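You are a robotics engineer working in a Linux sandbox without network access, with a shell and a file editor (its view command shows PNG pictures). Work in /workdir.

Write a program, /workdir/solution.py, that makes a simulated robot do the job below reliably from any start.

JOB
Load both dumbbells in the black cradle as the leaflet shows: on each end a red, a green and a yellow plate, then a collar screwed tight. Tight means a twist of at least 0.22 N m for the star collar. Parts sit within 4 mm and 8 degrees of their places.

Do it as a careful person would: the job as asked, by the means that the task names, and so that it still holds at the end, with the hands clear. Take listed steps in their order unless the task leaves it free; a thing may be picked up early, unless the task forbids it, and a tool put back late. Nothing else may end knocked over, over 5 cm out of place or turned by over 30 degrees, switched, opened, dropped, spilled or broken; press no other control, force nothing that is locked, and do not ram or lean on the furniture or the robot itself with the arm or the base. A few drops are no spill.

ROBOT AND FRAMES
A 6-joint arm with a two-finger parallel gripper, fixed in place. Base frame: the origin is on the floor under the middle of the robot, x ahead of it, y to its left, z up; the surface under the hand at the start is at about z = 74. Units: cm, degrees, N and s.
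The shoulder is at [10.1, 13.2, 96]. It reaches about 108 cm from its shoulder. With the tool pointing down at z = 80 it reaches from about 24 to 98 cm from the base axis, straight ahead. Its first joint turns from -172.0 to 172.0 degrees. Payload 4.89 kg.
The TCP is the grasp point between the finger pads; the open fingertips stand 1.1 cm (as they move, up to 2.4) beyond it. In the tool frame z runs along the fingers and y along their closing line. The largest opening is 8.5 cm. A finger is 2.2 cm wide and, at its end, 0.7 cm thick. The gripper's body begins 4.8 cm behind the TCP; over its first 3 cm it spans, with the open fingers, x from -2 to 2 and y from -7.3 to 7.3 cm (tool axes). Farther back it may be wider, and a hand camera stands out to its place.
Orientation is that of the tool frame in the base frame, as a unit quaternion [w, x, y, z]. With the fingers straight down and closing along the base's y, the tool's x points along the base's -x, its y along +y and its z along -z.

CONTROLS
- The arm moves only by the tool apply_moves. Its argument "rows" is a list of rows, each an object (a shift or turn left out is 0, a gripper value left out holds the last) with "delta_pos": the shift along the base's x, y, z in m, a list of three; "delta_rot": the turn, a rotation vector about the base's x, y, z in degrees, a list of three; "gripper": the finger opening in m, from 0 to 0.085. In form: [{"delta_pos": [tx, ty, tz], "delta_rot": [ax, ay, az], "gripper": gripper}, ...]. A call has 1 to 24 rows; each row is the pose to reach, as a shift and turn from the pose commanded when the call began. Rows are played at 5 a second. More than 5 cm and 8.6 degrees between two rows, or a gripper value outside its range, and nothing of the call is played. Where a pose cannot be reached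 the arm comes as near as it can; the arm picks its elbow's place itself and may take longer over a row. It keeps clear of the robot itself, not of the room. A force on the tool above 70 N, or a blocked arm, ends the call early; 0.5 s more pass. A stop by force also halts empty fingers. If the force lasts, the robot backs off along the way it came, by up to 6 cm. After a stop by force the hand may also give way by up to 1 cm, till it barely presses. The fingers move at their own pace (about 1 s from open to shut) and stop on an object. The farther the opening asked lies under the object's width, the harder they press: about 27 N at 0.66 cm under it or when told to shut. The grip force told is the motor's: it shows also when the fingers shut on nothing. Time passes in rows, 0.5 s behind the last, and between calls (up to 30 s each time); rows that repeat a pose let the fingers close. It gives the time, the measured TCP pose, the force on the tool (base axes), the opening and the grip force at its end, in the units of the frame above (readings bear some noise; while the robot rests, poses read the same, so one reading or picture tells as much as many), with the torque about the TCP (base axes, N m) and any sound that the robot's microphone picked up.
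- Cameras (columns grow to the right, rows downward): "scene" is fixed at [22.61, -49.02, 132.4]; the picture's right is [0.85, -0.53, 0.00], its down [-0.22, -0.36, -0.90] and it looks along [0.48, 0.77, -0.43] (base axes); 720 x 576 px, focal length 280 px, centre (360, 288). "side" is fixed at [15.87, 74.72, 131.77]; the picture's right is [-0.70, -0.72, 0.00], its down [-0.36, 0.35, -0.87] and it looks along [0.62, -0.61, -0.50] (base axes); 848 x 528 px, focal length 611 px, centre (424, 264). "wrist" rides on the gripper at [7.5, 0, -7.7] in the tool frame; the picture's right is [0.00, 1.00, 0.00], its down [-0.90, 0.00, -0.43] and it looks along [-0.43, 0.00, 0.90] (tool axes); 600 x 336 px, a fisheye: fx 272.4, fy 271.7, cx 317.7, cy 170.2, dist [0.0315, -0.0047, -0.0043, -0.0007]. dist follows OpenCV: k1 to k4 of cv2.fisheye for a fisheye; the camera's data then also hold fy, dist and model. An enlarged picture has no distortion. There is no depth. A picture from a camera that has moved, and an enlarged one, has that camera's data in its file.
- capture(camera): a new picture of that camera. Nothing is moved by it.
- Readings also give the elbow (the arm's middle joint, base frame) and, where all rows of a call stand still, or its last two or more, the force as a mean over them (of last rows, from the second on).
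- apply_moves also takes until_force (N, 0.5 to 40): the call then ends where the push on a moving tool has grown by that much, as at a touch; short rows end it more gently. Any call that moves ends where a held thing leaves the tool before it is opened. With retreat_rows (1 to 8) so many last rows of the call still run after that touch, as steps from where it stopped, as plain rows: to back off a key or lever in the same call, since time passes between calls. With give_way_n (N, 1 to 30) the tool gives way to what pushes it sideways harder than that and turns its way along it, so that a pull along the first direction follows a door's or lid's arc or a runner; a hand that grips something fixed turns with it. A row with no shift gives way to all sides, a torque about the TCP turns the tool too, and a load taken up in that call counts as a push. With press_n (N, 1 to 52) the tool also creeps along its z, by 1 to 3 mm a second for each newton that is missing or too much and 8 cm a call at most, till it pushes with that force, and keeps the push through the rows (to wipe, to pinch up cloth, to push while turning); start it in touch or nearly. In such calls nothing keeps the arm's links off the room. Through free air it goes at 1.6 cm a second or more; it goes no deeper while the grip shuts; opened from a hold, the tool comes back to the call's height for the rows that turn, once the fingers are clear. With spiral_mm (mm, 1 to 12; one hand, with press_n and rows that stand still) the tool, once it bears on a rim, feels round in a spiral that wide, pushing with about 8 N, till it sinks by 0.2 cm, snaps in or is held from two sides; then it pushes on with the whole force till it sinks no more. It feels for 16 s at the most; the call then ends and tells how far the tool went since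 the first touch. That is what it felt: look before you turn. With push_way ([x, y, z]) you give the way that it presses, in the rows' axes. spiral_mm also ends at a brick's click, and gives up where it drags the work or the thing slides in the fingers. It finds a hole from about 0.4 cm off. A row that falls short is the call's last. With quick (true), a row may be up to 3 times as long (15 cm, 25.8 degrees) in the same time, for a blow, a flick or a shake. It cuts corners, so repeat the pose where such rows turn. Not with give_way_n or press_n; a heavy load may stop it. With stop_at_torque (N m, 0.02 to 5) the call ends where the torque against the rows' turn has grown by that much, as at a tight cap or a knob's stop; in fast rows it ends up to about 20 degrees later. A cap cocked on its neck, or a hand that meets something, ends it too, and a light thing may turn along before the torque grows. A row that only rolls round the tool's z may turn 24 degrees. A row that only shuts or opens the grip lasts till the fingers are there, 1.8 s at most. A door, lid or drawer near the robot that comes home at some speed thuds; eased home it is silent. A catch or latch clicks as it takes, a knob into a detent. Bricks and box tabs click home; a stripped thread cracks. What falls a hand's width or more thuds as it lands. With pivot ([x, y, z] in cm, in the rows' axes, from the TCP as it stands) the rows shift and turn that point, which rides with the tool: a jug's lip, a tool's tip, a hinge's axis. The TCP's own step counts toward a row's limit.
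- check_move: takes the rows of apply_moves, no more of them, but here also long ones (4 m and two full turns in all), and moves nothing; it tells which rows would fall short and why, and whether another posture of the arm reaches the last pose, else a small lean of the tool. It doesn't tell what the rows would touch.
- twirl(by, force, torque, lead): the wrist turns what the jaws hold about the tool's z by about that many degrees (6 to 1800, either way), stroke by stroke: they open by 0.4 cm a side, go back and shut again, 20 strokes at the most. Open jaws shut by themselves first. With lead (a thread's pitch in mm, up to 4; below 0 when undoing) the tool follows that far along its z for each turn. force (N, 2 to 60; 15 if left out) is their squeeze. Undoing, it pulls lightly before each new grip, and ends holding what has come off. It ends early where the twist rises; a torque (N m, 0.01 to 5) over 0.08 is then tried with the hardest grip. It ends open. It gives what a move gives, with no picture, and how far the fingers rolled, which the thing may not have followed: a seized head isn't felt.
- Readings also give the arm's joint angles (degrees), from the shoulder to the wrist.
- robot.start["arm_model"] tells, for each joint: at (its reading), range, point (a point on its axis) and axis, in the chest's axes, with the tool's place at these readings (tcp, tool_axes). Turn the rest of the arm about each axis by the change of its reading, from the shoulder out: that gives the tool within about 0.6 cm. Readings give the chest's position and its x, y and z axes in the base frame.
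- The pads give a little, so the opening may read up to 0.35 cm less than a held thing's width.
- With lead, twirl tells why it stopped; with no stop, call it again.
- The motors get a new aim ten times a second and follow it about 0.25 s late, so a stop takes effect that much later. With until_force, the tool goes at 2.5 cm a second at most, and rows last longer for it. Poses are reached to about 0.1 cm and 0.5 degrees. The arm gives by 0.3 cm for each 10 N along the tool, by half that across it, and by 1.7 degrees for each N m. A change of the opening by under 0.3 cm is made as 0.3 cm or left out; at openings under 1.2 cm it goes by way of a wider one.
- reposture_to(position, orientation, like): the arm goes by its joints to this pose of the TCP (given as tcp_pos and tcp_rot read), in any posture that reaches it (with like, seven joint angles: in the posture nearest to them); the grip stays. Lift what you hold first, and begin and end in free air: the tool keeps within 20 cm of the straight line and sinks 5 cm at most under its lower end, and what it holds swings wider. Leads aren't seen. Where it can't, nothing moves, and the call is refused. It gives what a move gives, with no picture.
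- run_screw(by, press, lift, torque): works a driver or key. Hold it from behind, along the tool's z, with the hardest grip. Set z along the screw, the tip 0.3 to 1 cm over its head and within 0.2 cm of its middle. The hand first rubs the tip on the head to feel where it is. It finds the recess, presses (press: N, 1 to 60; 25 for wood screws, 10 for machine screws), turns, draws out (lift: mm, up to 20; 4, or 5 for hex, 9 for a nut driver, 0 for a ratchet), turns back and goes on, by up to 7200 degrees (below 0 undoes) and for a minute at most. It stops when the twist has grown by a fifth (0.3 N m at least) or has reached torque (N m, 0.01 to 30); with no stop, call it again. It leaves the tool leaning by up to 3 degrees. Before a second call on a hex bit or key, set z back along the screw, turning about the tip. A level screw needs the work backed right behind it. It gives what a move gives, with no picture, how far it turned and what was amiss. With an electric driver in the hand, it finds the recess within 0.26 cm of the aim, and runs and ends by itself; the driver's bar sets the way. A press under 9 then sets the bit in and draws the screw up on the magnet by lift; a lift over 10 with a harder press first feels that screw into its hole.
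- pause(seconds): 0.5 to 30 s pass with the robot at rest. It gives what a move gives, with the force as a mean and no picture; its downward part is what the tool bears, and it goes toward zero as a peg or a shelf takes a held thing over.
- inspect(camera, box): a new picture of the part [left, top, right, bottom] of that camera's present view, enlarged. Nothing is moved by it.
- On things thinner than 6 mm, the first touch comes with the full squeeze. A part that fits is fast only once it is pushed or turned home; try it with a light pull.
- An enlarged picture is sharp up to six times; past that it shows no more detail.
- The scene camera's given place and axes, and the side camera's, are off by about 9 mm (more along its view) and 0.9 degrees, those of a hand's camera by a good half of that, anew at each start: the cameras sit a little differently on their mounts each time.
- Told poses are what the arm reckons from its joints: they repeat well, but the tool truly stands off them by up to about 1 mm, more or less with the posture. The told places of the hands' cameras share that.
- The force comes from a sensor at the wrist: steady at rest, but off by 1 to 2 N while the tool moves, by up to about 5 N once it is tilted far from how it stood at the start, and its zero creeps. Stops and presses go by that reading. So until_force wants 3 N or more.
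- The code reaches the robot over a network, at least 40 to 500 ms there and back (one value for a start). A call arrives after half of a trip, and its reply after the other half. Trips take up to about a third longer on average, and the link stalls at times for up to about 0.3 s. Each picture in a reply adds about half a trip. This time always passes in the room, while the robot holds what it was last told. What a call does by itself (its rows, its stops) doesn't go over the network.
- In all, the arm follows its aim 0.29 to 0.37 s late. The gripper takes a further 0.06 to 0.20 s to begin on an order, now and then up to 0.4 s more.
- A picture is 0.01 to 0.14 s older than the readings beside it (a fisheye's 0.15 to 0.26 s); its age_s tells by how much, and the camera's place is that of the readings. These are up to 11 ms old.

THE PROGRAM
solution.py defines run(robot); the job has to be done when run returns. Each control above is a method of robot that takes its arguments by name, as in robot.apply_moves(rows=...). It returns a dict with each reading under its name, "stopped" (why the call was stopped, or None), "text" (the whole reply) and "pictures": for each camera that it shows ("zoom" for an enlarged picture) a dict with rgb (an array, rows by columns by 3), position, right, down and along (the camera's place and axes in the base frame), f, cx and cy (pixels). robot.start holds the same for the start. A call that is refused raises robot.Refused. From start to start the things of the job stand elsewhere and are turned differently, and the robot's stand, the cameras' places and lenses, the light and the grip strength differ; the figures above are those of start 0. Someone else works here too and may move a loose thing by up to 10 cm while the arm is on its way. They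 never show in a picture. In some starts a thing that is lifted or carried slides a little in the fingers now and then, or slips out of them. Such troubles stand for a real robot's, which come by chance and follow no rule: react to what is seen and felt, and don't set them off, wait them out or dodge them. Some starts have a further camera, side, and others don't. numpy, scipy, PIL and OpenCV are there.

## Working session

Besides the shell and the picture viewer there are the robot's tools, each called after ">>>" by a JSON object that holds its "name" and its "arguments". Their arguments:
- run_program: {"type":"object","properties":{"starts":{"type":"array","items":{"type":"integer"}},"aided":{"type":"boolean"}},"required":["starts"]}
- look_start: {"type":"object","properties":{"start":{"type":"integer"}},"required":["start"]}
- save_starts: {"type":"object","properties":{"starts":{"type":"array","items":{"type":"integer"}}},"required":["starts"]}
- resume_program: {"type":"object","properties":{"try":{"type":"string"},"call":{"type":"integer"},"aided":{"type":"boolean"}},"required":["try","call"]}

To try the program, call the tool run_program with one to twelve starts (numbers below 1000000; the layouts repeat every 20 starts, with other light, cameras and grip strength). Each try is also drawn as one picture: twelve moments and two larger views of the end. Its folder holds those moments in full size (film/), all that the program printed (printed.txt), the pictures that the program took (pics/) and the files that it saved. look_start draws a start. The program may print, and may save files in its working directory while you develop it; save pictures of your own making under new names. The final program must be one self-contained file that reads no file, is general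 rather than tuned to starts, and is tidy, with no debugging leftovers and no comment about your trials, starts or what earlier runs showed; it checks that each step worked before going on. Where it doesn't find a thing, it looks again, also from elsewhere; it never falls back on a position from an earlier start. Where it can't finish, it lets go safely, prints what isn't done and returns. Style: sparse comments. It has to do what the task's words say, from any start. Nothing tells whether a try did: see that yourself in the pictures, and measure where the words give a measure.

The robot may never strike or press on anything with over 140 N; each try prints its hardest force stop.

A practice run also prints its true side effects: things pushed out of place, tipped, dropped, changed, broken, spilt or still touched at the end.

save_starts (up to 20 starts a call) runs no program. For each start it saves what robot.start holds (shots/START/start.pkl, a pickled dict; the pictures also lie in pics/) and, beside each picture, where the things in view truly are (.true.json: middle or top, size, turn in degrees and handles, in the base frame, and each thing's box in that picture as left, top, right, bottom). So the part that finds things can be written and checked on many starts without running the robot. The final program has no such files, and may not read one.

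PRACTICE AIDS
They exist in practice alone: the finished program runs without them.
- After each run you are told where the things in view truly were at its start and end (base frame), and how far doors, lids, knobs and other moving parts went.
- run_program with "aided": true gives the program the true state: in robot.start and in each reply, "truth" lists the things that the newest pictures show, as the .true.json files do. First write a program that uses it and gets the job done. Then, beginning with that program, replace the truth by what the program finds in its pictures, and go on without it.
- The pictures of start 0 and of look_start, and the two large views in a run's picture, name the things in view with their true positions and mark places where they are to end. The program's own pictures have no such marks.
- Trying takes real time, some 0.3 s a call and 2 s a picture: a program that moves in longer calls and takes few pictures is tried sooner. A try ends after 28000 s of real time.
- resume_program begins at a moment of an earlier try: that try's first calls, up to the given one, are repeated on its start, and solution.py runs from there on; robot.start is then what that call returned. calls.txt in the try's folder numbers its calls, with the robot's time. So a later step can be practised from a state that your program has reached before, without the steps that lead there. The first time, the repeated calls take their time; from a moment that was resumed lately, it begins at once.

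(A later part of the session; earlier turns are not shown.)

```bash
cd /workdir && sed -n 340,425p src/h_job.py; cat src/z_run.py; cat build.sh; cat dev/ed.py; cat dev/lib.py
```

```text
        centre = bench.racked[k][1]
        bench.doubted = [centre]
        tilt = self.plan_tilt(plate, end, centre)
        R, hold = hand(0, -tilt), plate_hold(plate, tilt)
        arm.travel(vec(*centre[:2], 9.5 + plate.radius) - R @ hold, R, 3.0, 20, rest=2)
        now, axes, found = fit_plate([arm.view()], plate, centre, np.eye(3), [0.7, 0.7, 0.05, 3, 2], (9, 6, 4, 3, 2))
        note('racked', centre, now, turn_between(np.eye(3), axes), found)  #dbg
        if found < 0.4 or axes[1, 1] < 0.98:
            raise Trouble(f'a {plate.colour} plate does not stand in its slot')
        arm.go(now + (plate.radius - plate.tips + 1.5) * Z - R @ hold)
        self.take(now - R @ hold, R, plate.widths)
        bench.doubted = []
        bench.racked.pop(k)
        arm.go(vec(*now[:2], 13 + plate.radius) - R @ hold, step=2)
        return hold

    def plan_pinch(self, plate, centre, axes, collars=True):
        room = self.bench.room(centre, collars=collars, more=[self.bench.table()])
        options = [(R, *rest, cost + sum(np.linalg.norm(turn_between(R, old)) < 25 for old in self.missed))
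                   for R, *rest, cost in pinch_options(plate, axes)]
        return best_grasp(room, centre, options, 0.8)[0]

    def approach_plate(self, plate, centre, axes, grasp, short):
        """Goes to a little short of a grasp and looks again; gives by how much the plate is off."""
        arm = self.arm
        arm.travel(grasp.near, grasp.R, grasp.opening, rest=0)
        arm.go(grasp.p + short * unit(grasp.near - grasp.p), step=2, rest=2)
        now, _, found = fit_plate([arm.view()], plate, centre, axes, [0.15, 0.15, 0.15, 1, 1], (8, 6, 4, 3, 2))
        note('plate again', centre, now, found, truth=(arm, 'plate'))  #dbg
        if found < 0.25 or np.linalg.norm(now - centre) > 1:
            raise Trouble(f'a {plate.colour} plate has been moved')
        return now - centre

    def fetch_stray(self, k, end, grasp):
        """Lifts a plate that stands in no slot by its faces; gives its centre in the tool frame."""
        arm, bench = self.arm, self.bench
        plate, centre, axes = bench.strays[k]
        free_above = bench.room(centre).gap(swept(rim_balls(plate.radius, centre, axes), [2 * Z, 12 * Z])) > -0.3
        note('pinch', grasp.p, split_yaw(grasp.R), grasp.hold, free_above)  #dbg
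        shift = self.approach_plate(plate, centre, axes, grasp, plate.radius - plate.tips + 1.5)
        arm.go(arm.p + shift)
        self.missed.append(grasp.R)
        self.take(grasp.p + shift, grasp.R, plate.widths)
        self.missed.clear()
        bench.strays.pop(k)
        arm.go(arm.overhead(arm.p + 12 * Z, arm.R, 0) if free_above else grasp.near + Z, step=1.5)
        R = hand(0, -self.plan_tilt(plate, end, hold=grasp.hold))
        arm.rise(28)
        arm.cross(arm.overhead(arm.p, R, 28), R, step=3)
        return grasp.hold

    def edge_spot(self, plate, centre, hold, collars=True):
        """Where a plate can overhang the table's edge and be gripped, and the pose that lays it there."""
        room, (edge, slope) = self.bench.room(centre, collars=collars), self.bench.edge
        options = [(R, hold, *rest) for R, _, *rest in wall_options(plate, FLAT)]
        for y in sorted(range(-40, 41, 2), key=lambda y: abs(y + 30)):
            spot = vec(edge + slope * y + OVERHANG_MARGIN, y, plate.thick / 2)
            if room.gap(rim_balls(plate.radius, spot, FLAT)) > 0.6 and self.plan_pinch(plate, spot, FLAT, collars):
                there, _ = best_grasp(room, spot, options, 0.8)
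                if there:
                    return spot, there
        return None, None

    def clear_edge(self, plate, centre, hold):
        """Moves a collar away from the stretch of the table's edge that a plate needs."""
        bench, (spot, _) = self.bench, self.edge_spot(plate, centre, hold, collars=False)
        if spot is None or not bench.lying_collars:
            raise Trouble('there is no room on the edge of the table')
        bench.kept_free = [spot]
        self.bring_out_collar(int(np.argmin([np.linalg.norm(p - spot) for p in bench.lying_collars])))

    def lay_on_edge(self, k):
        """Carries a lying plate by its wall to the table's edge, where its faces can be gripped."""
        arm, bench = self.arm, self.bench
        plate, centre, axes = bench.strays[k]
        grasp, _ = best_grasp(bench.room(centre), centre, wall_options(plate, axes), 0.8)
        if grasp is None:
            return self.drag_out(centre, axes, plate.radius, plate.thick)
        spot, there = self.edge_spot(plate, centre, grasp.hold)
        if there is None:
            return self.clear_edge(plate, centre, grasp.hold)
        note('wall', grasp.p, split_yaw(grasp.R), grasp.hold, spot, split_yaw(there.R))  #dbg
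        shift, way = self.approach_plate(plate, centre, axes, grasp, 4), unit(grasp.p - grasp.near)
        arm.go(grasp.p + shift - (plate.thick + 0.3) * way, step=2)
        self.feel_in(way, plate.thick + 0.3, plate.thick)
        self.close((plate.radius - 1.4, plate.radius - 0.3))
def run(robot):
    robot = SPY.attach(robot)  #dbg
    job = Job(robot)
    try:
        job.work(list(robot.start['pictures'].values()))
    except Trouble as trouble:
        job.let_go()
        print(f'Not done: {job.undone()}; {trouble}.')
    else:
        print('Both dumbbells are loaded and their collars are tight.')
    SPY.finish(job)  #dbg
#!/bin/bash
cd /workdir
if [ "$1" = final ]; then cat src/*.py | grep -v '#dbg$' > solution.py; else cat src/[a-y]_*.py dev/dbg.py ${2:-src/z_run.py} > solution.py; fi
python3 -m py_compile solution.py && wc -l solution.py
def sub(p,a,b):
    p='/workdir/src/'+p.removesuffix('.py')+'.py'; s=open(p).read(); assert s.count(a)>=1,(p,a); open(p,'w').write(s.replace(a,b))
def between(p,a,b,new):
    p='/workdir/src/'+p.removesuffix('.py')+'.py'; s=open(p).read(); i=s.index(a); j=s.index(b,i) if b else len(s); open(p,'w').write(s[:i]+new+s[j:])
import glob,json,pickle,sys,time,os
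for _f in sorted(glob.glob('/workdir/src/[a-y]_*.py')): exec(compile(open(_f).read(),_f,'exec'))
np.set_printoptions(precision=2,suppress=True,linewidth=170)
def true_frame(i):
    T={}
    for f in glob.glob(f'/workdir/shots/{i%20}/pics/*.true.json'):
        for t in json.load(open(f))['things']: T[(t['name'],tuple(t['centre']))]=t
    P=np.array([t['centre'][:2] for t in T.values() if 'plate' in t['name']])
    m=P.mean(0); u=np.linalg.svd(P-m)[2][0]; u*=np.sign(u[1]); yaw=np.degrees(np.arctan2(-u[0],u[1]))
    return Frame([*(m-7.5*np.array([u[1],-u[0]])),74],yaw), list(T.values())
def mont(out,ims,cols,sc=1):
    ims=[cv2.resize(np.ascontiguousarray(i if i.ndim==3 else np.dstack([i]*3)),None,fx=sc,fy=sc,interpolation=cv2.INTER_AREA if sc<1 else cv2.INTER_CUBIC) for i in ims]
    ims=[i if i.dtype==np.uint8 else np.clip(i*255,0,255).astype(np.uint8) for i in ims]
    h=max(i.shape[0] for i in ims); w=max(i.shape[1] for i in ims); rows=-(-len(ims)//cols)
    M=np.zeros((rows*h,cols*w,3),np.uint8)
    for k,i in enumerate(ims): M[k//cols*h:k//cols*h+i.shape[0],k%cols*w:k%cols*w+i.shape[1]]=i
    cv2.imwrite(out,M[...,::-1])
def load(run):
    out=[]
    for f in sorted(glob.glob(f'/workdir/runs/{run}/shot_*.pkl')):
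        d=pickle.load(open(f,'rb'))
        for v in d['pictures'].values(): v['rgb']=cv2.imdecode(v['rgb'],1)
        d['pic']=list(d['pictures'].values())[0]; d['zoom']='zoom' in d['pictures']; out.append(d)
    return out
SURVEY=[1,2,3,5,6,8,9,10,11,12,14,15]
def tool(s,F):
    w,x,y,z=s['state']['tcp_rot']
    return F.local(s['state']['tcp_pos']),F.R.T@Rotation.from_quat([x,y,z,w]).as_matrix()
def view(s,F,eye=np.zeros(6)):
    p,R=tool(s,F)
    return View(s['pic'],F,eye,placed(finger_parts(s['state']['gripper_width']),p,R))
def draw(v,parts,cover=(),col=(255,0,255),img=None,sc=1):
    img=cv2.resize(v.rgb,None,fx=sc,fy=sc,interpolation=cv2.INTER_CUBIC) if img is None else img
    for p in outline(v,parts,cover,gap=3/sc)[4]:
        q=np.round((p+.5)*sc-.5).astype(int); img[q[1],q[0]]=col
    return img
def note(*a): pass
class Fake:
    def __init__(s,i): s.start=pickle.load(open(f'/workdir/shots/{i}/start.pkl','rb'))
def shot(run,n):
    d=pickle.load(open(f'/workdir/runs/{run}/shot_{n:03d}.pkl','rb'))
    for v in d['pictures'].values(): v['rgb']=cv2.imdecode(v['rgb'],1)
    if 'cal' not in d:
        l=[l for l in open(f'/workdir/runs/{run}/log.txt') if 'calibrated' in l][-1].replace('[','').replace(']','').split()[3:]; l=np.array(l,float); d['cal']=(l[:3],l[3],l[4:10])
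    d['pic']=list(d['pictures'].values())[0]; F=Frame(*d['cal'][:2]); d['F']=F; d['view']=view(d,F,d['cal'][2]); d['at'],d['axes']=tool(d,F); return d
def shots(run,tag):
    return [int(l.split()[3]) for l in open(f'/workdir/runs/{run}/log.txt') if ' shot ' in l and tag in l]
def wood_of(run): return table_warmth(shot(run,10)['view'])
Fake.check_move=lambda s,rows: {}
```

```bash
cd /workdir && grep -n "plate in hand" runs/034_start79/log.txt | head; grep -n -B14 -A22 "home 0.63" runs/034_start79/log.txt | cut -c1-330 | head -80
```

```text
88: 147  239.9 plate in hand [-0.07 -0.18 0.07] 0.94
97: 166  278.9 plate in hand [-0.04 -0.20 -0.01] 0.95
112: 188  321.0 plate in hand [-0.07 -0.18 -0.05] 0.93
121: 206  358.4 plate in hand [0.00 -0.19 -0.09] 0.91
157: 258  451.4 plate in hand [0.25 -0.20 0.01] 0.98
174: 295  516.7 plate in hand [0.02 -0.19 -0.05] 0.92
183: 311  549.4 plate in hand [0.09 -0.19 -0.06] 0.93
212: 346  619.6 plate in hand [0.04 -0.19 -0.13] 0.92
221: 362  651.8 plate in hand [0.12 -0.22 -0.21] 0.90
250: 398  724.3 plate in hand [0.02 -0.21 -0.01] 0.95
100- 175  299.4 STEP settle (red 1)
101- 178  302.4    shot 28 check_stacks/settle
102- 178  302.4 stack 7.00 1 red [7.03 7.16 10.40] 0.69
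103- 178  302.4 stack 7.00 1 green [6.99 5.87 10.40] 0.01
104- 178  302.4 stack -7.00 1 red [-7.00 7.17 10.40] 0.86
105- 178  302.4 stack -7.00 1 green [-7.00 6.04 10.40] 0.00
106- 178  302.4 STEP load_plate (red (7.00 -1))
107- 178  302.4 plate plan [7.50 -28.25 6.35] (0.50 12)
108- 180  306.3    shot 29 fetch_racked/load_plate/attempt
109- 180  306.3 racked [7.50 -28.25 6.35] [7.48 -28.29 6.35] [0.16 0.00 -0.04] 0.92
110- 184  314.4 take 1.39 [0.57 0.75 1.62]
111- 188  321.0    shot 30 plate_in_hand/load_plate/attempt
112- 188  321.0 plate in hand [-0.07 -0.18 -0.05] 0.93
113- 193  331.1 feel_in [0.00 0.00 0.00] 1.84 1.45 [0.04 0.16 7.17]
114: 194  336.4 home 0.63 6.93 [0.42 -1.03 1.11]
115- 196  340.3 STEP load_plate (red (-7.00 -1))
116- 196  340.3 plate plan [7.50 -32.75 6.35] (0.50 12)
117- 198  343.1    shot 31 fetch_racked/load_plate/attempt
118- 198  343.1 racked [7.50 -32.75 6.35] [7.50 -32.72 6.35] [0.22 0.00 -0.03] 0.98
119- 202  351.0 take 1.39 [1.25 1.44 1.41]
120- 206  358.4    shot 32 plate_in_hand/load_plate/attempt
121- 206  358.4 plate in hand [0.00 -0.19 -0.09] 0.91
122- 209  365.8 feel_in [0.00 0.00 0.00] 1.91 1.45 [0.24 -0.16 0.14]
123- 212  373.5 home 7.80 7.45 [-1.02 -8.48 -6.32]
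124- 215  378.6 STEP settle (red -1)
125- 218  381.6    shot 33 check_stacks/settle
126- 218  381.6 stack 7.00 -1 red [7.00 -13.90 10.40] 0.00
127- 218  381.6 stack -7.00 -1 red [-7.02 -7.78 10.40] 0.92
128- 218  381.6 stack -7.00 -1 green [-7.00 -6.01 10.40] 0.01
129- 218  381.6 TROUBLE a red plate is not on its bar
130- 222  387.0    shot 34 check_stacks/survey
131- 222  387.0 stack 7.00 1 red [7.04 7.17 10.40] 0.71
132- 222  387.0 stack 7.00 1 green [7.00 11.65 10.40] 0.02
133- 222  387.0 stack -7.00 1 red [-6.99 7.22 10.40] 0.87
134- 222  387.0 stack -7.00 1 green [-7.00 5.99 10.40] 0.01
135- 224  389.8    shot 35 check_stacks/survey
136- 224  389.8 stack 7.00 -1 red [7.00 -13.89 10.40] 0.01
```

```bash
cd /workdir && ls runs/034_start79 | head -20; ls runs/034_start79/film; grep -n "" runs/034_start79/replies.txt | sed -n 1,6p | cut -c1-400; grep -n "^18[6-9] \|^19[0-6] " runs/034_start79/replies.txt | cut -c1-600; sed -n 186,198p runs/034_start79/calls.txt | cut -c1-300; cat dev/dbg.py
```

```text
calls.txt
film
film.png
log.txt
pics
printed.txt
replies.txt
shot_000.pkl
shot_001.pkl
shot_002.pkl
shot_003.pkl
shot_004.pkl
shot_005.pkl
shot_006.pkl
shot_007.pkl
shot_008.pkl
shot_009.pkl
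shot_010.pkl
shot_011.pkl
shot_012.pkl
00_0s.png
01_55s.png
02_123s.png
03_195s.png
04_312s.png
05_486s.png
06_748s.png
07_922s.png
08_1138s.png
09_1401s.png
10_1820s.png
11_2221s.png
1:1 apply_moves {'rows': 12} t 4.3 p [74.96, 7.02, 109.79] F [-0.3, -0.2, -0.1] [0.1, 0.08, 0.14] T [0.01, -0.05, 0.0] w 8.53 | None | None
2:2 inspect {'camera': 'wrist', 'box': [190, 0, 446, 230]} t None p None F None None T None w None | None | None
3:3 apply_moves {'rows': 17} t 8.6 p [79.09, -4.14, 100.63] F [0.4, 1.5, 1.5] [0.16, 1.59, 1.52] T [-0.3, 0.06, 0.02] w 8.53 | None | None
4:4 inspect {'camera': 'wrist', 'box': [190, 0, 446, 230]} t None p None F None None T None w None | None | None
5:5 apply_moves {'rows': 9} t 11.4 p [79.37, 8.1, 103.24] F [-0.4, -0.5, -0.2] [-0.33, -0.25, -0.24] T [0.04, -0.06, 0.0] w 8.53 | None | None
6:6 inspect {'camera': 'wrist', 'box': [190, 0, 446, 230]} t None p None F None None T None w None | None | None
186:186 apply_moves {'rows': 6} t 318.8 p [85.8, -8.5, 97.91] F [0.6, -0.7, -6.5] None T [0.12, 0.14, 0.04] w 1.39 | None | None
187:187 apply_moves {'rows': 7} t 321.0 p [85.78, -8.47, 89.67] F [0.5, -0.3, -6.0] [0.66, -0.39, -6.17] T [0.02, 0.13, 0.04] w 1.39 | None | None
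188:188 inspect {'camera': 'wrist', 'box': [198, 76, 438, 336]} t None p None F None None T None w None | None | None
189:189 apply_moves {'rows': 2} t 322.3 p [85.79, -7.9, 89.76] F [0.6, -0.6, -6.1] None T [0.05, 0.14, 0.02] w 1.39 | None | None
190:190 apply_moves {'rows': 3} t 323.6 p [85.79, -7.91, 89.75] F [0.8, -0.7, -6.2] [0.66, -0.56, -6.18] T [0.07, 0.14, 0.03] w 1.39 | None | None
191:191 apply_moves {'rows': 20, 'until_force': 5.5} t 327.2 p [85.76, -6.72, 89.72] F [1.0, -0.2, -6.5] None T [0.06, 0.17, 0.03] w 1.39 | stopped in row 15: the force on the tool changed by as much as was asked; the commanded pose now lies on the row's line, as far along as the tool got | None
192:192 apply_moves {'rows': 3} t 328.6 p [85.74, -6.59, 89.75] F [0.5, -0.4, 0.8] [0.53, -0.39, 0.94] T [0.03, 0.1, 0.04] w 0.0 | None | None
193:193 apply_moves {'rows': 9, 'until_force': 5.5} t 331.1 p [85.72, -6.06, 89.74] F [0.7, -0.4, 1.1] [0.7, -0.4, 0.99] T [0.05, 0.13, 0.02] w 0.0 | None | None
194:194 apply_moves {'rows': 23, 'until_force': 11} t 336.4 p [85.76, -0.23, 89.72] F [0.4, -1.2, 0.9] [0.42, -1.03, 1.11] T [0.16, 0.1, 0.06] w 0.0 | None | None
195:195 apply_moves {'rows': 4} t 338.4 p [85.76, -0.24, 89.72] F [0.3, -1.1, 1.0] [0.38, -1.02, 1.09] T [0.15, 0.09, 0.05] w 2.09 | None | None
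196:196 apply_moves {'rows': 6} t 340.3 p [85.73, -0.24, 95.17] F [0.5, 0.0, 0.6] None T [-0.02, 0.09, -0.02] w 2.09 | None | None
186 318.8 s apply_moves
187 321.0 s apply_moves
188 321.1 s inspect
189 322.3 s apply_moves
190 323.6 s apply_moves
191 327.2 s apply_moves
192 328.6 s apply_moves
193 331.1 s apply_moves
194 336.4 s apply_moves
195 338.4 s apply_moves
196 340.3 s apply_moves
197 343.1 s apply_moves
198 343.2 s capture
import pickle as _pk, time as _time, traceback as _tb
class Spy:
    def attach(s, robot):
        s.r=robot; s.start=robot.start; s.Refused=robot.Refused; s.n=0; s.last=robot.start; s.tag=''; s.calls=0; s.log=open('log.txt','w'); s.truth=None; s.rep=open('replies.txt','w'); s.pos={}
        _pk.dump(robot.start,open('start.pkl','wb')); return s
    def finish(s, job):
        note('END')
    def __getattr__(s,name):
        f=getattr(s.r,name)
        def g(**kw):
            r=f(**kw); s.calls+=1
            if r.get('pictures') and name in('capture','inspect'):
                d={k:v for k,v in r.items() if k!='text'}; d['state']={k:v for k,v in s.last.items() if k not in('pictures','text','arm_model')}; d['kw']=kw; d['call']=s.calls
                fr=[x for x in _tb.walk_stack(__import__("sys")._getframe())]; d['tag']='/'.join(x[0].f_code.co_name for x in fr[:5] if x[0].f_code.co_name not in('view','g','look'))
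                arm=[x[0].f_locals['self'] for x in fr if type(x[0].f_locals.get('self')).__name__=='Arm']
                if arm: d['cal']=(arm[0].frame.origin,arm[0].frame.yaw,arm[0].eye)
                d['pictures']={k:dict(v,rgb=cv2.imencode('.png',v['rgb'])[1]) for k,v in r['pictures'].items()}
                _pk.dump(d,open('shot_%03d.pkl'%s.n,'wb')); note('   shot',s.n,d['tag']); s.n+=1
            if 'truth' in r:
                s.truth=r['truth']
            print(s.calls,name,{k:(len(v) if k=='rows' else v) for k,v in kw.items()},'t',r.get('clock'),'p',r.get('tcp_pos'),'F',r.get('wrist_force'),r.get('mean force'),'T',r.get('ft_torque'),'w',r.get('gripper_width'),'|',r.get('stopped'),'|',r.get('sound'),file=s.rep,flush=True)
            if 'truth' in r and 'tcp_pos' in r:
                near=sorted((np.linalg.norm(np.subtract(t['centre'],r['tcp_pos'])),k) for k,t in enumerate(r['truth']) if any(w in t['name'] for w in('plate','collar','bar')))
                if near and near[0][0]<25: t=r['truth'][near[0][1]]; print('      near',t['name'],t['centre'],t['yaw'],t['tilt'],file=s.rep,flush=True)
            if 'would fall short' in r: print('      short',r['would fall short'],file=s.rep,flush=True)
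            if 'tcp_pos' in r: s.last=r
            st=r.get('stopped')
            if (st and 'until_force' not in kw) or r.get('sound') or (st and 'left' in st): note('   !!',st,'| sound:',r.get('sound'))
            return r
        return g
SPY=Spy()
def _f(v):
    if isinstance(v,(float,np.floating)): return '%.2f'%v
    if isinstance(v,np.ndarray): return '['+' '.join('%.2f'%x for x in v.ravel())+']'
    if isinstance(v,(list,tuple)): return '('+' '.join(_f(x) for x in v)+')'
    if isinstance(v,Plate): return v.colour
    return str(v)
def note(*a,truth=None):
    s=' '.join(_f(v) for v in a)
    if truth and SPY.truth:
        arm,name=truth
        T=[(np.linalg.norm(arm.frame.local(t['centre'])-arm.at),k) for k,t in enumerate(SPY.truth) if name in t['name']]
        if T and min(T)[0]<12:
            t=SPY.truth[min(T)[1]]; c=arm.frame.local(t['centre'])
            s+=' T bench %s tool %s yaw %s tilt %s'%(_f(c),_f((c-arm.at)@arm.axes),t['yaw'],t['tilt'])
    print('%4d %6.1f'%(SPY.calls,SPY.last.get('clock',0)),s,file=SPY.log,flush=True)
```

```bash
cd /workdir && grep -h -A1 "feel_in" runs/03[4]_start*/log.txt runs/02[789]_start*/log.txt | grep -B1 " home " | grep -v "^--" | paste - - | awk '{print}' | python3 -c "
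import sys,re,numpy as np
R=[]
for l in sys.stdin:
    n=[float(x) for x in re.findall(r'-?\d+\.\d+',l)]
    # t, off3, depth, enough, f3, t, push, out, f3
    R.append(n[:15])
R=np.array([r for r in R if len(r)==15]); print(R.shape)
np.set_printoptions(precision=2,suppress=True,linewidth=200)
lat=np.hypot(R[:,6],R[:,8])
print(np.percentile(lat,[50,75,90,95,99,100]))
o=np.argsort(-lat)[:25]
print(R[o][:,1:])
red=R[R[:,11]<8.2]
print(len(red)); print(red[np.argsort(red[:,10])[:12]][:,1:])
"
```

```text
(565, 15)
[0.65 1.2  1.92 2.39 3.28 7.17]
[[   0.      0.      0.      1.84    1.45    0.04    0.16    7.17  336.4     0.63    6.93    0.42   -1.03    1.11]
 [   0.1     0.      0.01    1.82    1.45    0.82   -2.87    4.45  381.2     8.99    7.7    -0.18  -11.02   -5.52]
 [   0.      0.      0.      1.69    1.45   -3.9     2.37   -0.33  706.6    -1.01   12.05   -1.89    1.74   -2.85]
 [   0.      0.      0.      1.81    1.45   -3.31   -1.55    0.76  941.1     0.36   11.96   -3.35   -2.66   -1.7 ]
 [  -0.03    0.      0.5     1.78    1.45   -1.74    2.57    2.83 1011.9    -0.04   11.97   -2.59    3.28   -0.48]
 [   0.      0.      0.      1.8     1.45   -3.27    2.19   -0.45  716.8    -0.48   11.87   -2.16    1.9    -3.63]
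 [   0.      0.      0.      1.72    1.45   -2.72   -1.18   -1.8   635.1     0.97   12.14   -3.16   -3.04   -3.78]
 [  -0.06    0.      0.08    1.72    1.45   -3.18    2.46    0.13  829.5    -0.01   12.03   -2.37    1.82   -2.33]
 [   0.      0.      0.      1.81    1.45    2.04   -0.45    2.32  725.7    -0.39   11.88    0.44   -0.22   -4.09]
 [   0.      0.      0.      1.87    1.45   -3.03   -2.     -0.4   833.9    -0.09   11.92   -2.4    -2.54   -2.05]
 [   0.      0.      0.      1.52    1.45   -1.88    5.08    2.39  749.5    -3.65   11.94   -2.76    1.22   -0.8 ]
 [   0.      0.      0.      1.85    1.45   -1.99   -2.02    2.29 1010.1     0.16   11.94   -1.54   -2.31   -0.48]
 [   0.      0.      0.      1.79    1.45    2.97   -1.59    0.15  486.4     9.29    7.68    0.07  -11.08   -6.35]
 [   0.      0.      0.      1.86    1.45    2.82    0.38    0.49  247.9     6.65    7.19    1.31    8.22   -6.38]
 [   0.      0.      0.      1.75    1.45    2.15   -1.49    1.88  324.3     9.43    7.7     1.66  -11.57   -7.08]
 [   0.      0.      0.      1.79    1.45   -2.79    1.08   -0.35  643.9    -0.55   11.91   -2.15    1.74   -3.2 ]
 [   0.      0.      0.      1.78    1.45   -2.81    1.82    0.03  719.2    -0.25   11.97   -2.4     1.99   -1.87]
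 [   0.      0.      0.      1.81    1.45   -2.53   -1.77   -1.18  664.5     0.24   11.12   -3.14   -1.25   -5.49]
 [   0.      0.      0.      1.87    1.45   -2.76    0.4     0.09  785.5     0.13   11.91   -1.83    2.79   -3.52]
 [   0.      0.      0.      1.87    1.45   -1.11    2.04   -2.5   586.8     0.37   11.08   -3.99    3.66   -7.12]
 [   0.      0.      0.      1.8     1.45   -2.56   -1.56   -0.84  910.4    -0.82   12.01   -2.22   -0.08   -3.33]
 [   0.      0.      0.      1.79    1.45   -2.67   -1.47   -0.04 1067.7     0.48   12.05   -3.03   -2.48   -3.03]
 [   0.      0.      0.      1.58    1.45    1.44   -5.98    2.14  670.9    -3.18    9.21    1.9    -7.24   -3.64]
 [   0.      0.      0.      1.84    1.45   -2.51    1.64   -0.39  923.5    -0.29   11.92   -2.67    2.67   -3.52]
 [  -0.07    0.      0.07    1.89    1.45   -0.59   -1.95    2.45  919.1    -0.34   11.92   -0.96   -1.62    0.25]]
192
[[  0.     0.     0.     1.62   1.45  -0.02   4.87  -0.91 555.8   -3.9    6.96   1.25   1.21  -8.59]
 [  0.     0.     0.     1.84   1.45   0.04   0.16   7.17 336.4    0.63   6.93   0.42  -1.03   1.11]
 [  0.     0.     0.     1.9    1.45   1.43   1.17   1.02 228.6    3.97   7.19   2.42   5.58  -6.54]
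 [  0.     0.     0.     1.84   1.45  -0.97   0.3   -1.82 206.3    3.99   7.17  -0.04   4.81  -8.56]
 [  0.     0.     0.     1.98   1.45  -0.09   0.17  -0.32 233.4    4.03   7.1   -1.29   3.63  -5.91]
 [  0.     0.     0.     1.9    1.45  -0.07   0.26   0.02 343.4    4.96   7.04   0.75   5.01  -6.94]
 [  0.     0.     0.     1.97   1.45   0.19  -0.09  -0.26 402.3    5.2    7.1   -1.78   4.85  -6.16]
 [  0.     0.     0.     1.93   1.45   0.88   1.9    1.65 331.5    5.33   7.09   0.67   7.28  -4.8 ]
 [  0.     0.     0.     1.9    1.45   0.18  -0.05  -0.48 273.9    5.34   7.19   0.68   5.4   -8.2 ]
 [  0.     0.     0.     1.86   1.45   0.84   0.31   0.33 244.9    5.44   7.15  -0.73   5.65  -7.74]
 [  0.     0.     0.     1.83   1.45   1.23   0.41  -1.54 299.6    5.47   7.17  -0.01   6.82  -7.69]
 [  0.     0.     0.     1.87   1.45  -0.36   1.18  -0.38 288.4    5.51   7.09  -0.83   5.96  -8.89]]
```

```bash
cd /workdir && for d in runs/034_start*; do echo == $d; grep -h "length\|shove" $d/log.txt | awk '{ if ($3=="shove") printf "(%s %s) ", $4, $6; else printf "\n  L x=%s sum=%s off=%s : ", $4,$5,$6 }'; echo; done | cut -c1-220
```

```text
== runs/034_start110
(0.00 0.00) (0.00 0.00) (0.00 0.00) (0.00 0.00) (0.00 0.00) (0.00 0.00) (0.00 0.00) (0.00 0.00) (0.00 0.00) (0.00 0.00) (0.00 0.00) (0.00 0.00) 
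  L x=7.00 sum=21.23 off=-0.19 : (0.19 0.00) (0.16 -4.24) (0.15 -6.84) (0.13 -9.08) (0.12 -13.40) (0.10 -13.69) (0.08 -16.44) (0.07 -18.40) (0.00 -20.11) 
  L x=7.00 sum=21.23 off=-0.09 : 
  L x=-7.00 sum=21.27 off=-0.16 : (0.16 0.00) (0.15 -3.47) (0.10 -8.14) (0.09 -10.23) (0.08 -10.94) (0.08 -13.34) (0.05 -16.21) (0.05 -16.34) (0.04 -16.19) (0.03 -18.83) 
  L x=-7.00 sum=21.23 off=-0.10 : 
== runs/034_start74
(0.00 0.00) (0.00 0.00) (0.00 0.00) (0.00 0.00) (0.00 0.00) (0.00 0.00) (0.00 0.00) (0.00 0.00) (0.00 0.00) (0.00 0.00) (0.00 0.00) (0.00 0.00) 
  L x=7.00 sum=21.25 off=-0.22 : (0.22 0.00) (0.21 -3.13) (0.19 -7.95) (0.18 -11.08) (0.17 -14.50) (0.15 -19.58) (0.13 -21.76) (0.10 -24.85) (0.08 -26.34) (0.05 -28.23) 
  L x=7.00 sum=21.20 off=-0.08 : 
  L x=-7.00 sum=21.25 off=-0.24 : (0.24 0.00) (0.22 -3.76) (0.19 -10.64) (0.17 -13.65) (0.15 -17.40) (0.12 -20.55) (0.09 -23.97) (0.05 -25.87) (0.02 -25.10) 
  L x=-7.00 sum=21.28 off=-0.11 : 
== runs/034_start75
(0.00 0.00) (0.00 0.00) (0.00 0.00) (0.00 0.00) (0.00 0.00) (0.00 0.00) (0.00 0.00) (0.00 0.00) (0.00 0.00) (0.00 0.00) (0.00 0.00) (0.00 0.00) 
  L x=7.00 sum=21.18 off=-0.17 : (0.17 0.00) (0.16 -2.96) (0.14 -6.10) (0.13 -9.21) (0.12 -10.89) (0.10 -13.91) (0.09 -15.39) (0.07 -16.99) (0.03 -18.38) 
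  L x=7.00 sum=21.19 off=-0.09 : 
  L x=-7.00 sum=21.26 off=-0.13 : 
== runs/034_start76
(0.00 0.00) (0.00 0.00) (0.00 0.00) (0.00 0.00) (0.00 0.00) (0.00 0.00) (0.00 0.00) (0.00 0.00) (0.00 0.00) (0.00 0.00) (0.00 0.00) (0.00 0.00) 
  L x=7.00 sum=21.24 off=-0.25 : (0.25 0.00) (0.23 -4.25) (0.22 -7.65) (0.20 -11.72) (0.19 -16.38) (0.17 -19.73) (0.15 -24.73) (0.09 -27.36) (0.07 -28.04) (0.05 -30.15) 
  L x=7.00 sum=21.24 off=-0.12 : 
  L x=-7.00 sum=21.19 off=-0.28 : (0.28 0.00) (0.27 -3.08) (0.25 -8.15) (0.23 -13.16) (0.21 -16.92) (0.19 -22.26) (0.16 -27.22) (0.12 -29.56) (-0.39 -20.16) 
  L x=-7.00 sum=21.25 off=0.31 : (0.31 0.00) (0.28 5.33) (0.27 9.46) (0.24 14.89) (0.22 19.60) (0.20 23.22) (0.18 28.82) (0.15 33.80) (-0.37 25.85) 
  L x=-7.00 sum=21.20 off=-0.32 : 
== runs/034_start77
(0.00 0.00) (0.00 0.00) (0.00 0.00) (0.00 0.00) (0.00 0.00) (0.00 0.00) (0.00 0.00) (0.00 0.00) (0.00 0.00) (0.00 0.00) (0.00 0.00) (0.00 0.00) 
  L x=7.00 sum=21.24 off=-0.20 : (0.20 0.00) (0.19 -3.28) (0.17 -8.25) (0.14 -11.91) (0.13 -15.10) (0.11 -18.04) (0.10 -20.16) (0.08 -21.53) (0.06 -23.30) (0.05 -23.14) 
  L x=7.00 sum=21.21 off=-0.10 : 
  L x=-7.00 sum=21.24 off=0.30 : (0.30 0.00) (0.28 3.53) (0.25 9.05) (0.23 13.02) (0.21 16.93) (0.19 24.17) (0.17 28.19) (-0.25 22.49) 
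  L x=-7.00 sum=21.21 off=-0.21 : (0.21 0.00) (0.19 -4.60) (0.17 -10.02) (0.14 -13.98) (0.12 -17.54) (0.11 -19.46) (0.09 -21.68) (0.07 -23.64) (0.06 -25.36) (0.04 -27.24) 
  L x=-7.00 sum=21.25 off=-0.09 : 
== runs/034_start78
(0.00 0.00) (0.00 0.00) (0.00 0.00) (0.00 0.00) (0.00 0.00) (0.00 0.00) (0.00 0.00) (0.00 0.00) (0.00 0.00) (0.00 0.00) (0.00 0.00) (0.00 0.00) 
  L x=7.00 sum=21.23 off=-0.28 : (0.28 0.00) (0.26 -3.99) (0.25 -8.06) (0.24 -10.75) (0.23 -15.50) (0.21 -19.67) (0.19 -23.91) (0.18 -27.67) (0.16 -29.94) (-0.37 -26.09) 
  L x=7.00 sum=21.20 off=0.32 : (0.32 0.00) (0.30 3.86) (0.29 6.64) (0.27 10.95) (0.26 15.16) (0.24 19.25) (0.22 23.63) (0.18 27.85) (-0.36 26.86) 
  L x=7.00 sum=21.27 off=-0.30 : 
  L x=-7.00 sum=21.27 off=-0.20 : (0.20 0.00) (0.19 -2.47) (0.17 -7.37) (0.14 -11.84) (0.13 -14.32) (0.12 -16.62) (0.10 -18.94) (0.09 -21.27) (0.08 -23.59) (0.06 -25.90) 
  L x=-7.00 sum=21.20 off=-0.12 : 
== runs/034_start79
(0.00 0.00) (0.00 0.00) (0.00 0.00) (0.00 0.00) (0.00 0.00) (0.00 0.00) (0.00 0.00) (0.00 0.00) (0.00 0.00) (0.00 0.00) (0.00 0.00) (0.00 0.00) 
  L x=7.00 sum=21.27 off=-0.26 : (0.26 0.00) (0.25 -4.39) (0.24 -7.50) (0.23 -11.41) (0.20 -15.95) (0.18 -19.78) (0.17 -22.95) (0.14 -26.74) (0.12 -29.71) (-0.36 -26.25) 
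  L x=7.00 sum=21.22 off=0.33 : (0.33 0.00) (0.31 4.74) (0.29 9.59) (0.29 12.19) (0.27 16.93) (0.23 21.07) (0.23 24.49) (0.21 28.74) (0.19 33.09) (-0.33 32.51) 
  L x=7.00 sum=21.21 off=-0.31 : 
  L x=-7.00 sum=21.17 off=-0.21 : (0.21 0.00) (0.19 -3.11) (0.16 -8.50) (0.14 -11.04) (0.12 -15.75) (0.10 -18.30) (0.08 -18.40) (0.06 -20.84) (0.04 -21.67) 
  L x=-7.00 sum=21.31 off=-0.06 : 
== runs/034_start80
(0.00 0.00) (0.00 0.00) (0.00 0.00) (0.00 0.00) (0.00 0.00) (0.00 0.00) (0.00 0.00) (0.00 0.00) (0.00 0.00) (0.00 0.00) (0.00 0.00) (0.00 0.00) 
  L x=7.00 sum=21.19 off=-0.26 : (0.26 0.00) (0.25 -3.58) (0.23 -8.38) (0.22 -11.69) (0.20 -16.14) (0.18 -19.42) (0.14 -23.71) (0.12 -25.91) (0.10 -28.89) (0.09 -30.53) 
  L x=7.00 sum=21.22 off=-0.16 : (0.16 0.00) (0.15 -1.90) (0.14 -4.75) (0.13 -7.67) (0.12 -9.66) (0.10 -12.54) (0.09 -14.47) (0.08 -17.44) (0.07 -18.98) (0.06 -19.37) 
  L x=7.00 sum=21.23 off=-0.10 : 
  L x=-7.00 sum=21.22 off=-0.25 : (0.25 0.00) (0.23 -4.78) (0.21 -8.78) (0.21 -13.82) (0.19 -17.27) (0.17 -22.39) (0.15 -24.69) (0.13 -27.74) (0.10 -30.68) (-0.32 -23.59) 
  L x=-7.00 sum=21.23 off=0.30 : (0.30 0.00) (0.29 2.88) (0.27 9.22) (0.24 12.25) (0.22 17.61) (0.20 21.01) (0.18 26.29) (0.16 29.66) (-0.38 24.79) 
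  L x=-7.00 sum=21.20 off=-0.32 : 
== runs/034_start81
(0.00 0.00) (0.00 0.00) (0.00 0.00) (0.00 0.00) (0.00 0.00) (0.00 0.00) (0.00 0.00) (0.00 0.00) (0.00 0.00) (0.00 0.00) (0.00 0.00) (0.00 0.00) 
  L x=7.00 sum=21.21 off=-0.28 : (0.28 0.00) (0.27 -3.16) (0.25 -6.48) (0.22 -12.11) (0.20 -15.58) (0.17 -19.00) (0.15 -22.48) (0.11 -26.07) (0.08 -27.46) (0.03 -28.97) 
  L x=7.00 sum=21.23 off=-0.09 : 
  L x=-7.00 sum=21.34 off=-0.33 : (0.33 0.00) (0.32 -4.37) (0.30 -8.05) (0.26 -13.09) (0.24 -18.21) (0.22 -22.01) (0.20 -27.07) (-0.28 -20.91) 
  L x=-7.00 sum=21.24 off=0.26 : (0.26 0.00) (0.24 3.73) (0.20 10.90) (0.18 15.48) (0.16 19.31) (0.15 23.00) (0.14 27.03) (0.12 30.51) (-0.38 23.12) 
  L x=-7.00 sum=21.25 off=-0.30 : 
== runs/034_start82
(0.00 0.00) (0.00 0.00) (0.00 0.00) (0.00 0.00) (0.00 0.00) (0.00 0.00) (0.00 0.00) (0.00 0.00) (0.00 0.00) (0.00 0.00) (0.00 0.00) (0.00 0.00) 
  L x=7.00 sum=21.24 off=-0.28 : (0.28 0.00) (0.26 -5.32) (0.24 -8.78) (0.21 -14.00) (0.20 -17.38) (0.17 -22.43) (0.16 -25.91) (0.14 -29.26) (-0.31 -25.78) 
  L x=7.00 sum=21.24 off=0.22 : (0.22 0.00) (0.21 2.26) (0.19 8.27) (0.18 10.63) (0.17 16.61) (0.17 19.43) (0.15 22.56) (0.13 27.50) (0.11 29.41) (0.09 31.02) 
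  L x=7.00 sum=21.22 off=-0.29 : 
  L x=-7.00 sum=21.22 off=-0.13 : 
== runs/034_start83
(0.00 0.00) (0.00 0.00) (0.00 0.00) (0.00 0.00) (0.00 0.00) (0.00 0.00) (0.00 0.00) (0.00 0.00) (0.00 0.00) (0.00 0.00) (0.00 0.00) (0.00 0.00) 
  L x=7.00 sum=21.21 off=-0.27 : (0.27 0.00) (0.26 -2.40) (0.24 -6.72) (0.23 -11.15) (0.21 -15.85) (0.18 -20.50) (0.16 -23.05) (0.11 -26.86) (-0.28 -24.63) 
  L x=7.00 sum=21.19 off=0.25 : (0.25 0.00) (0.22 4.39) (0.21 9.32) (0.16 13.92) (0.14 16.83) (0.13 19.48) (0.11 21.98) (0.11 24.45) (0.10 26.83) (0.08 29.18) 
  L x=7.00 sum=21.21 off=0.15 : 
  L x=-7.00 sum=21.20 off=0.08 : 
== runs/034_start90
(0.00 0.00) (0.00 0.00) (0.00 0.00) (0.00 0.00) (0.00 0.00) (0.00 0.00) (0.00 0.00) (0.00 0.00) (0.00 0.00) (0.00 0.00) (0.00 0.00) (0.00 0.00) 
  L x=7.00 sum=21.21 off=-0.17 : (0.17 0.00) (0.15 -3.68) (0.14 -6.04) (0.13 -9.23) (0.11 -11.40) (0.10 -13.45) (0.07 -16.26) (0.06 -18.32) (0.04 -18.02) (0.01 -18.39) 
  L x=7.00 sum=21.21 off=-0.05 : 
  L x=-7.00 sum=21.22 off=-0.07 : 
```

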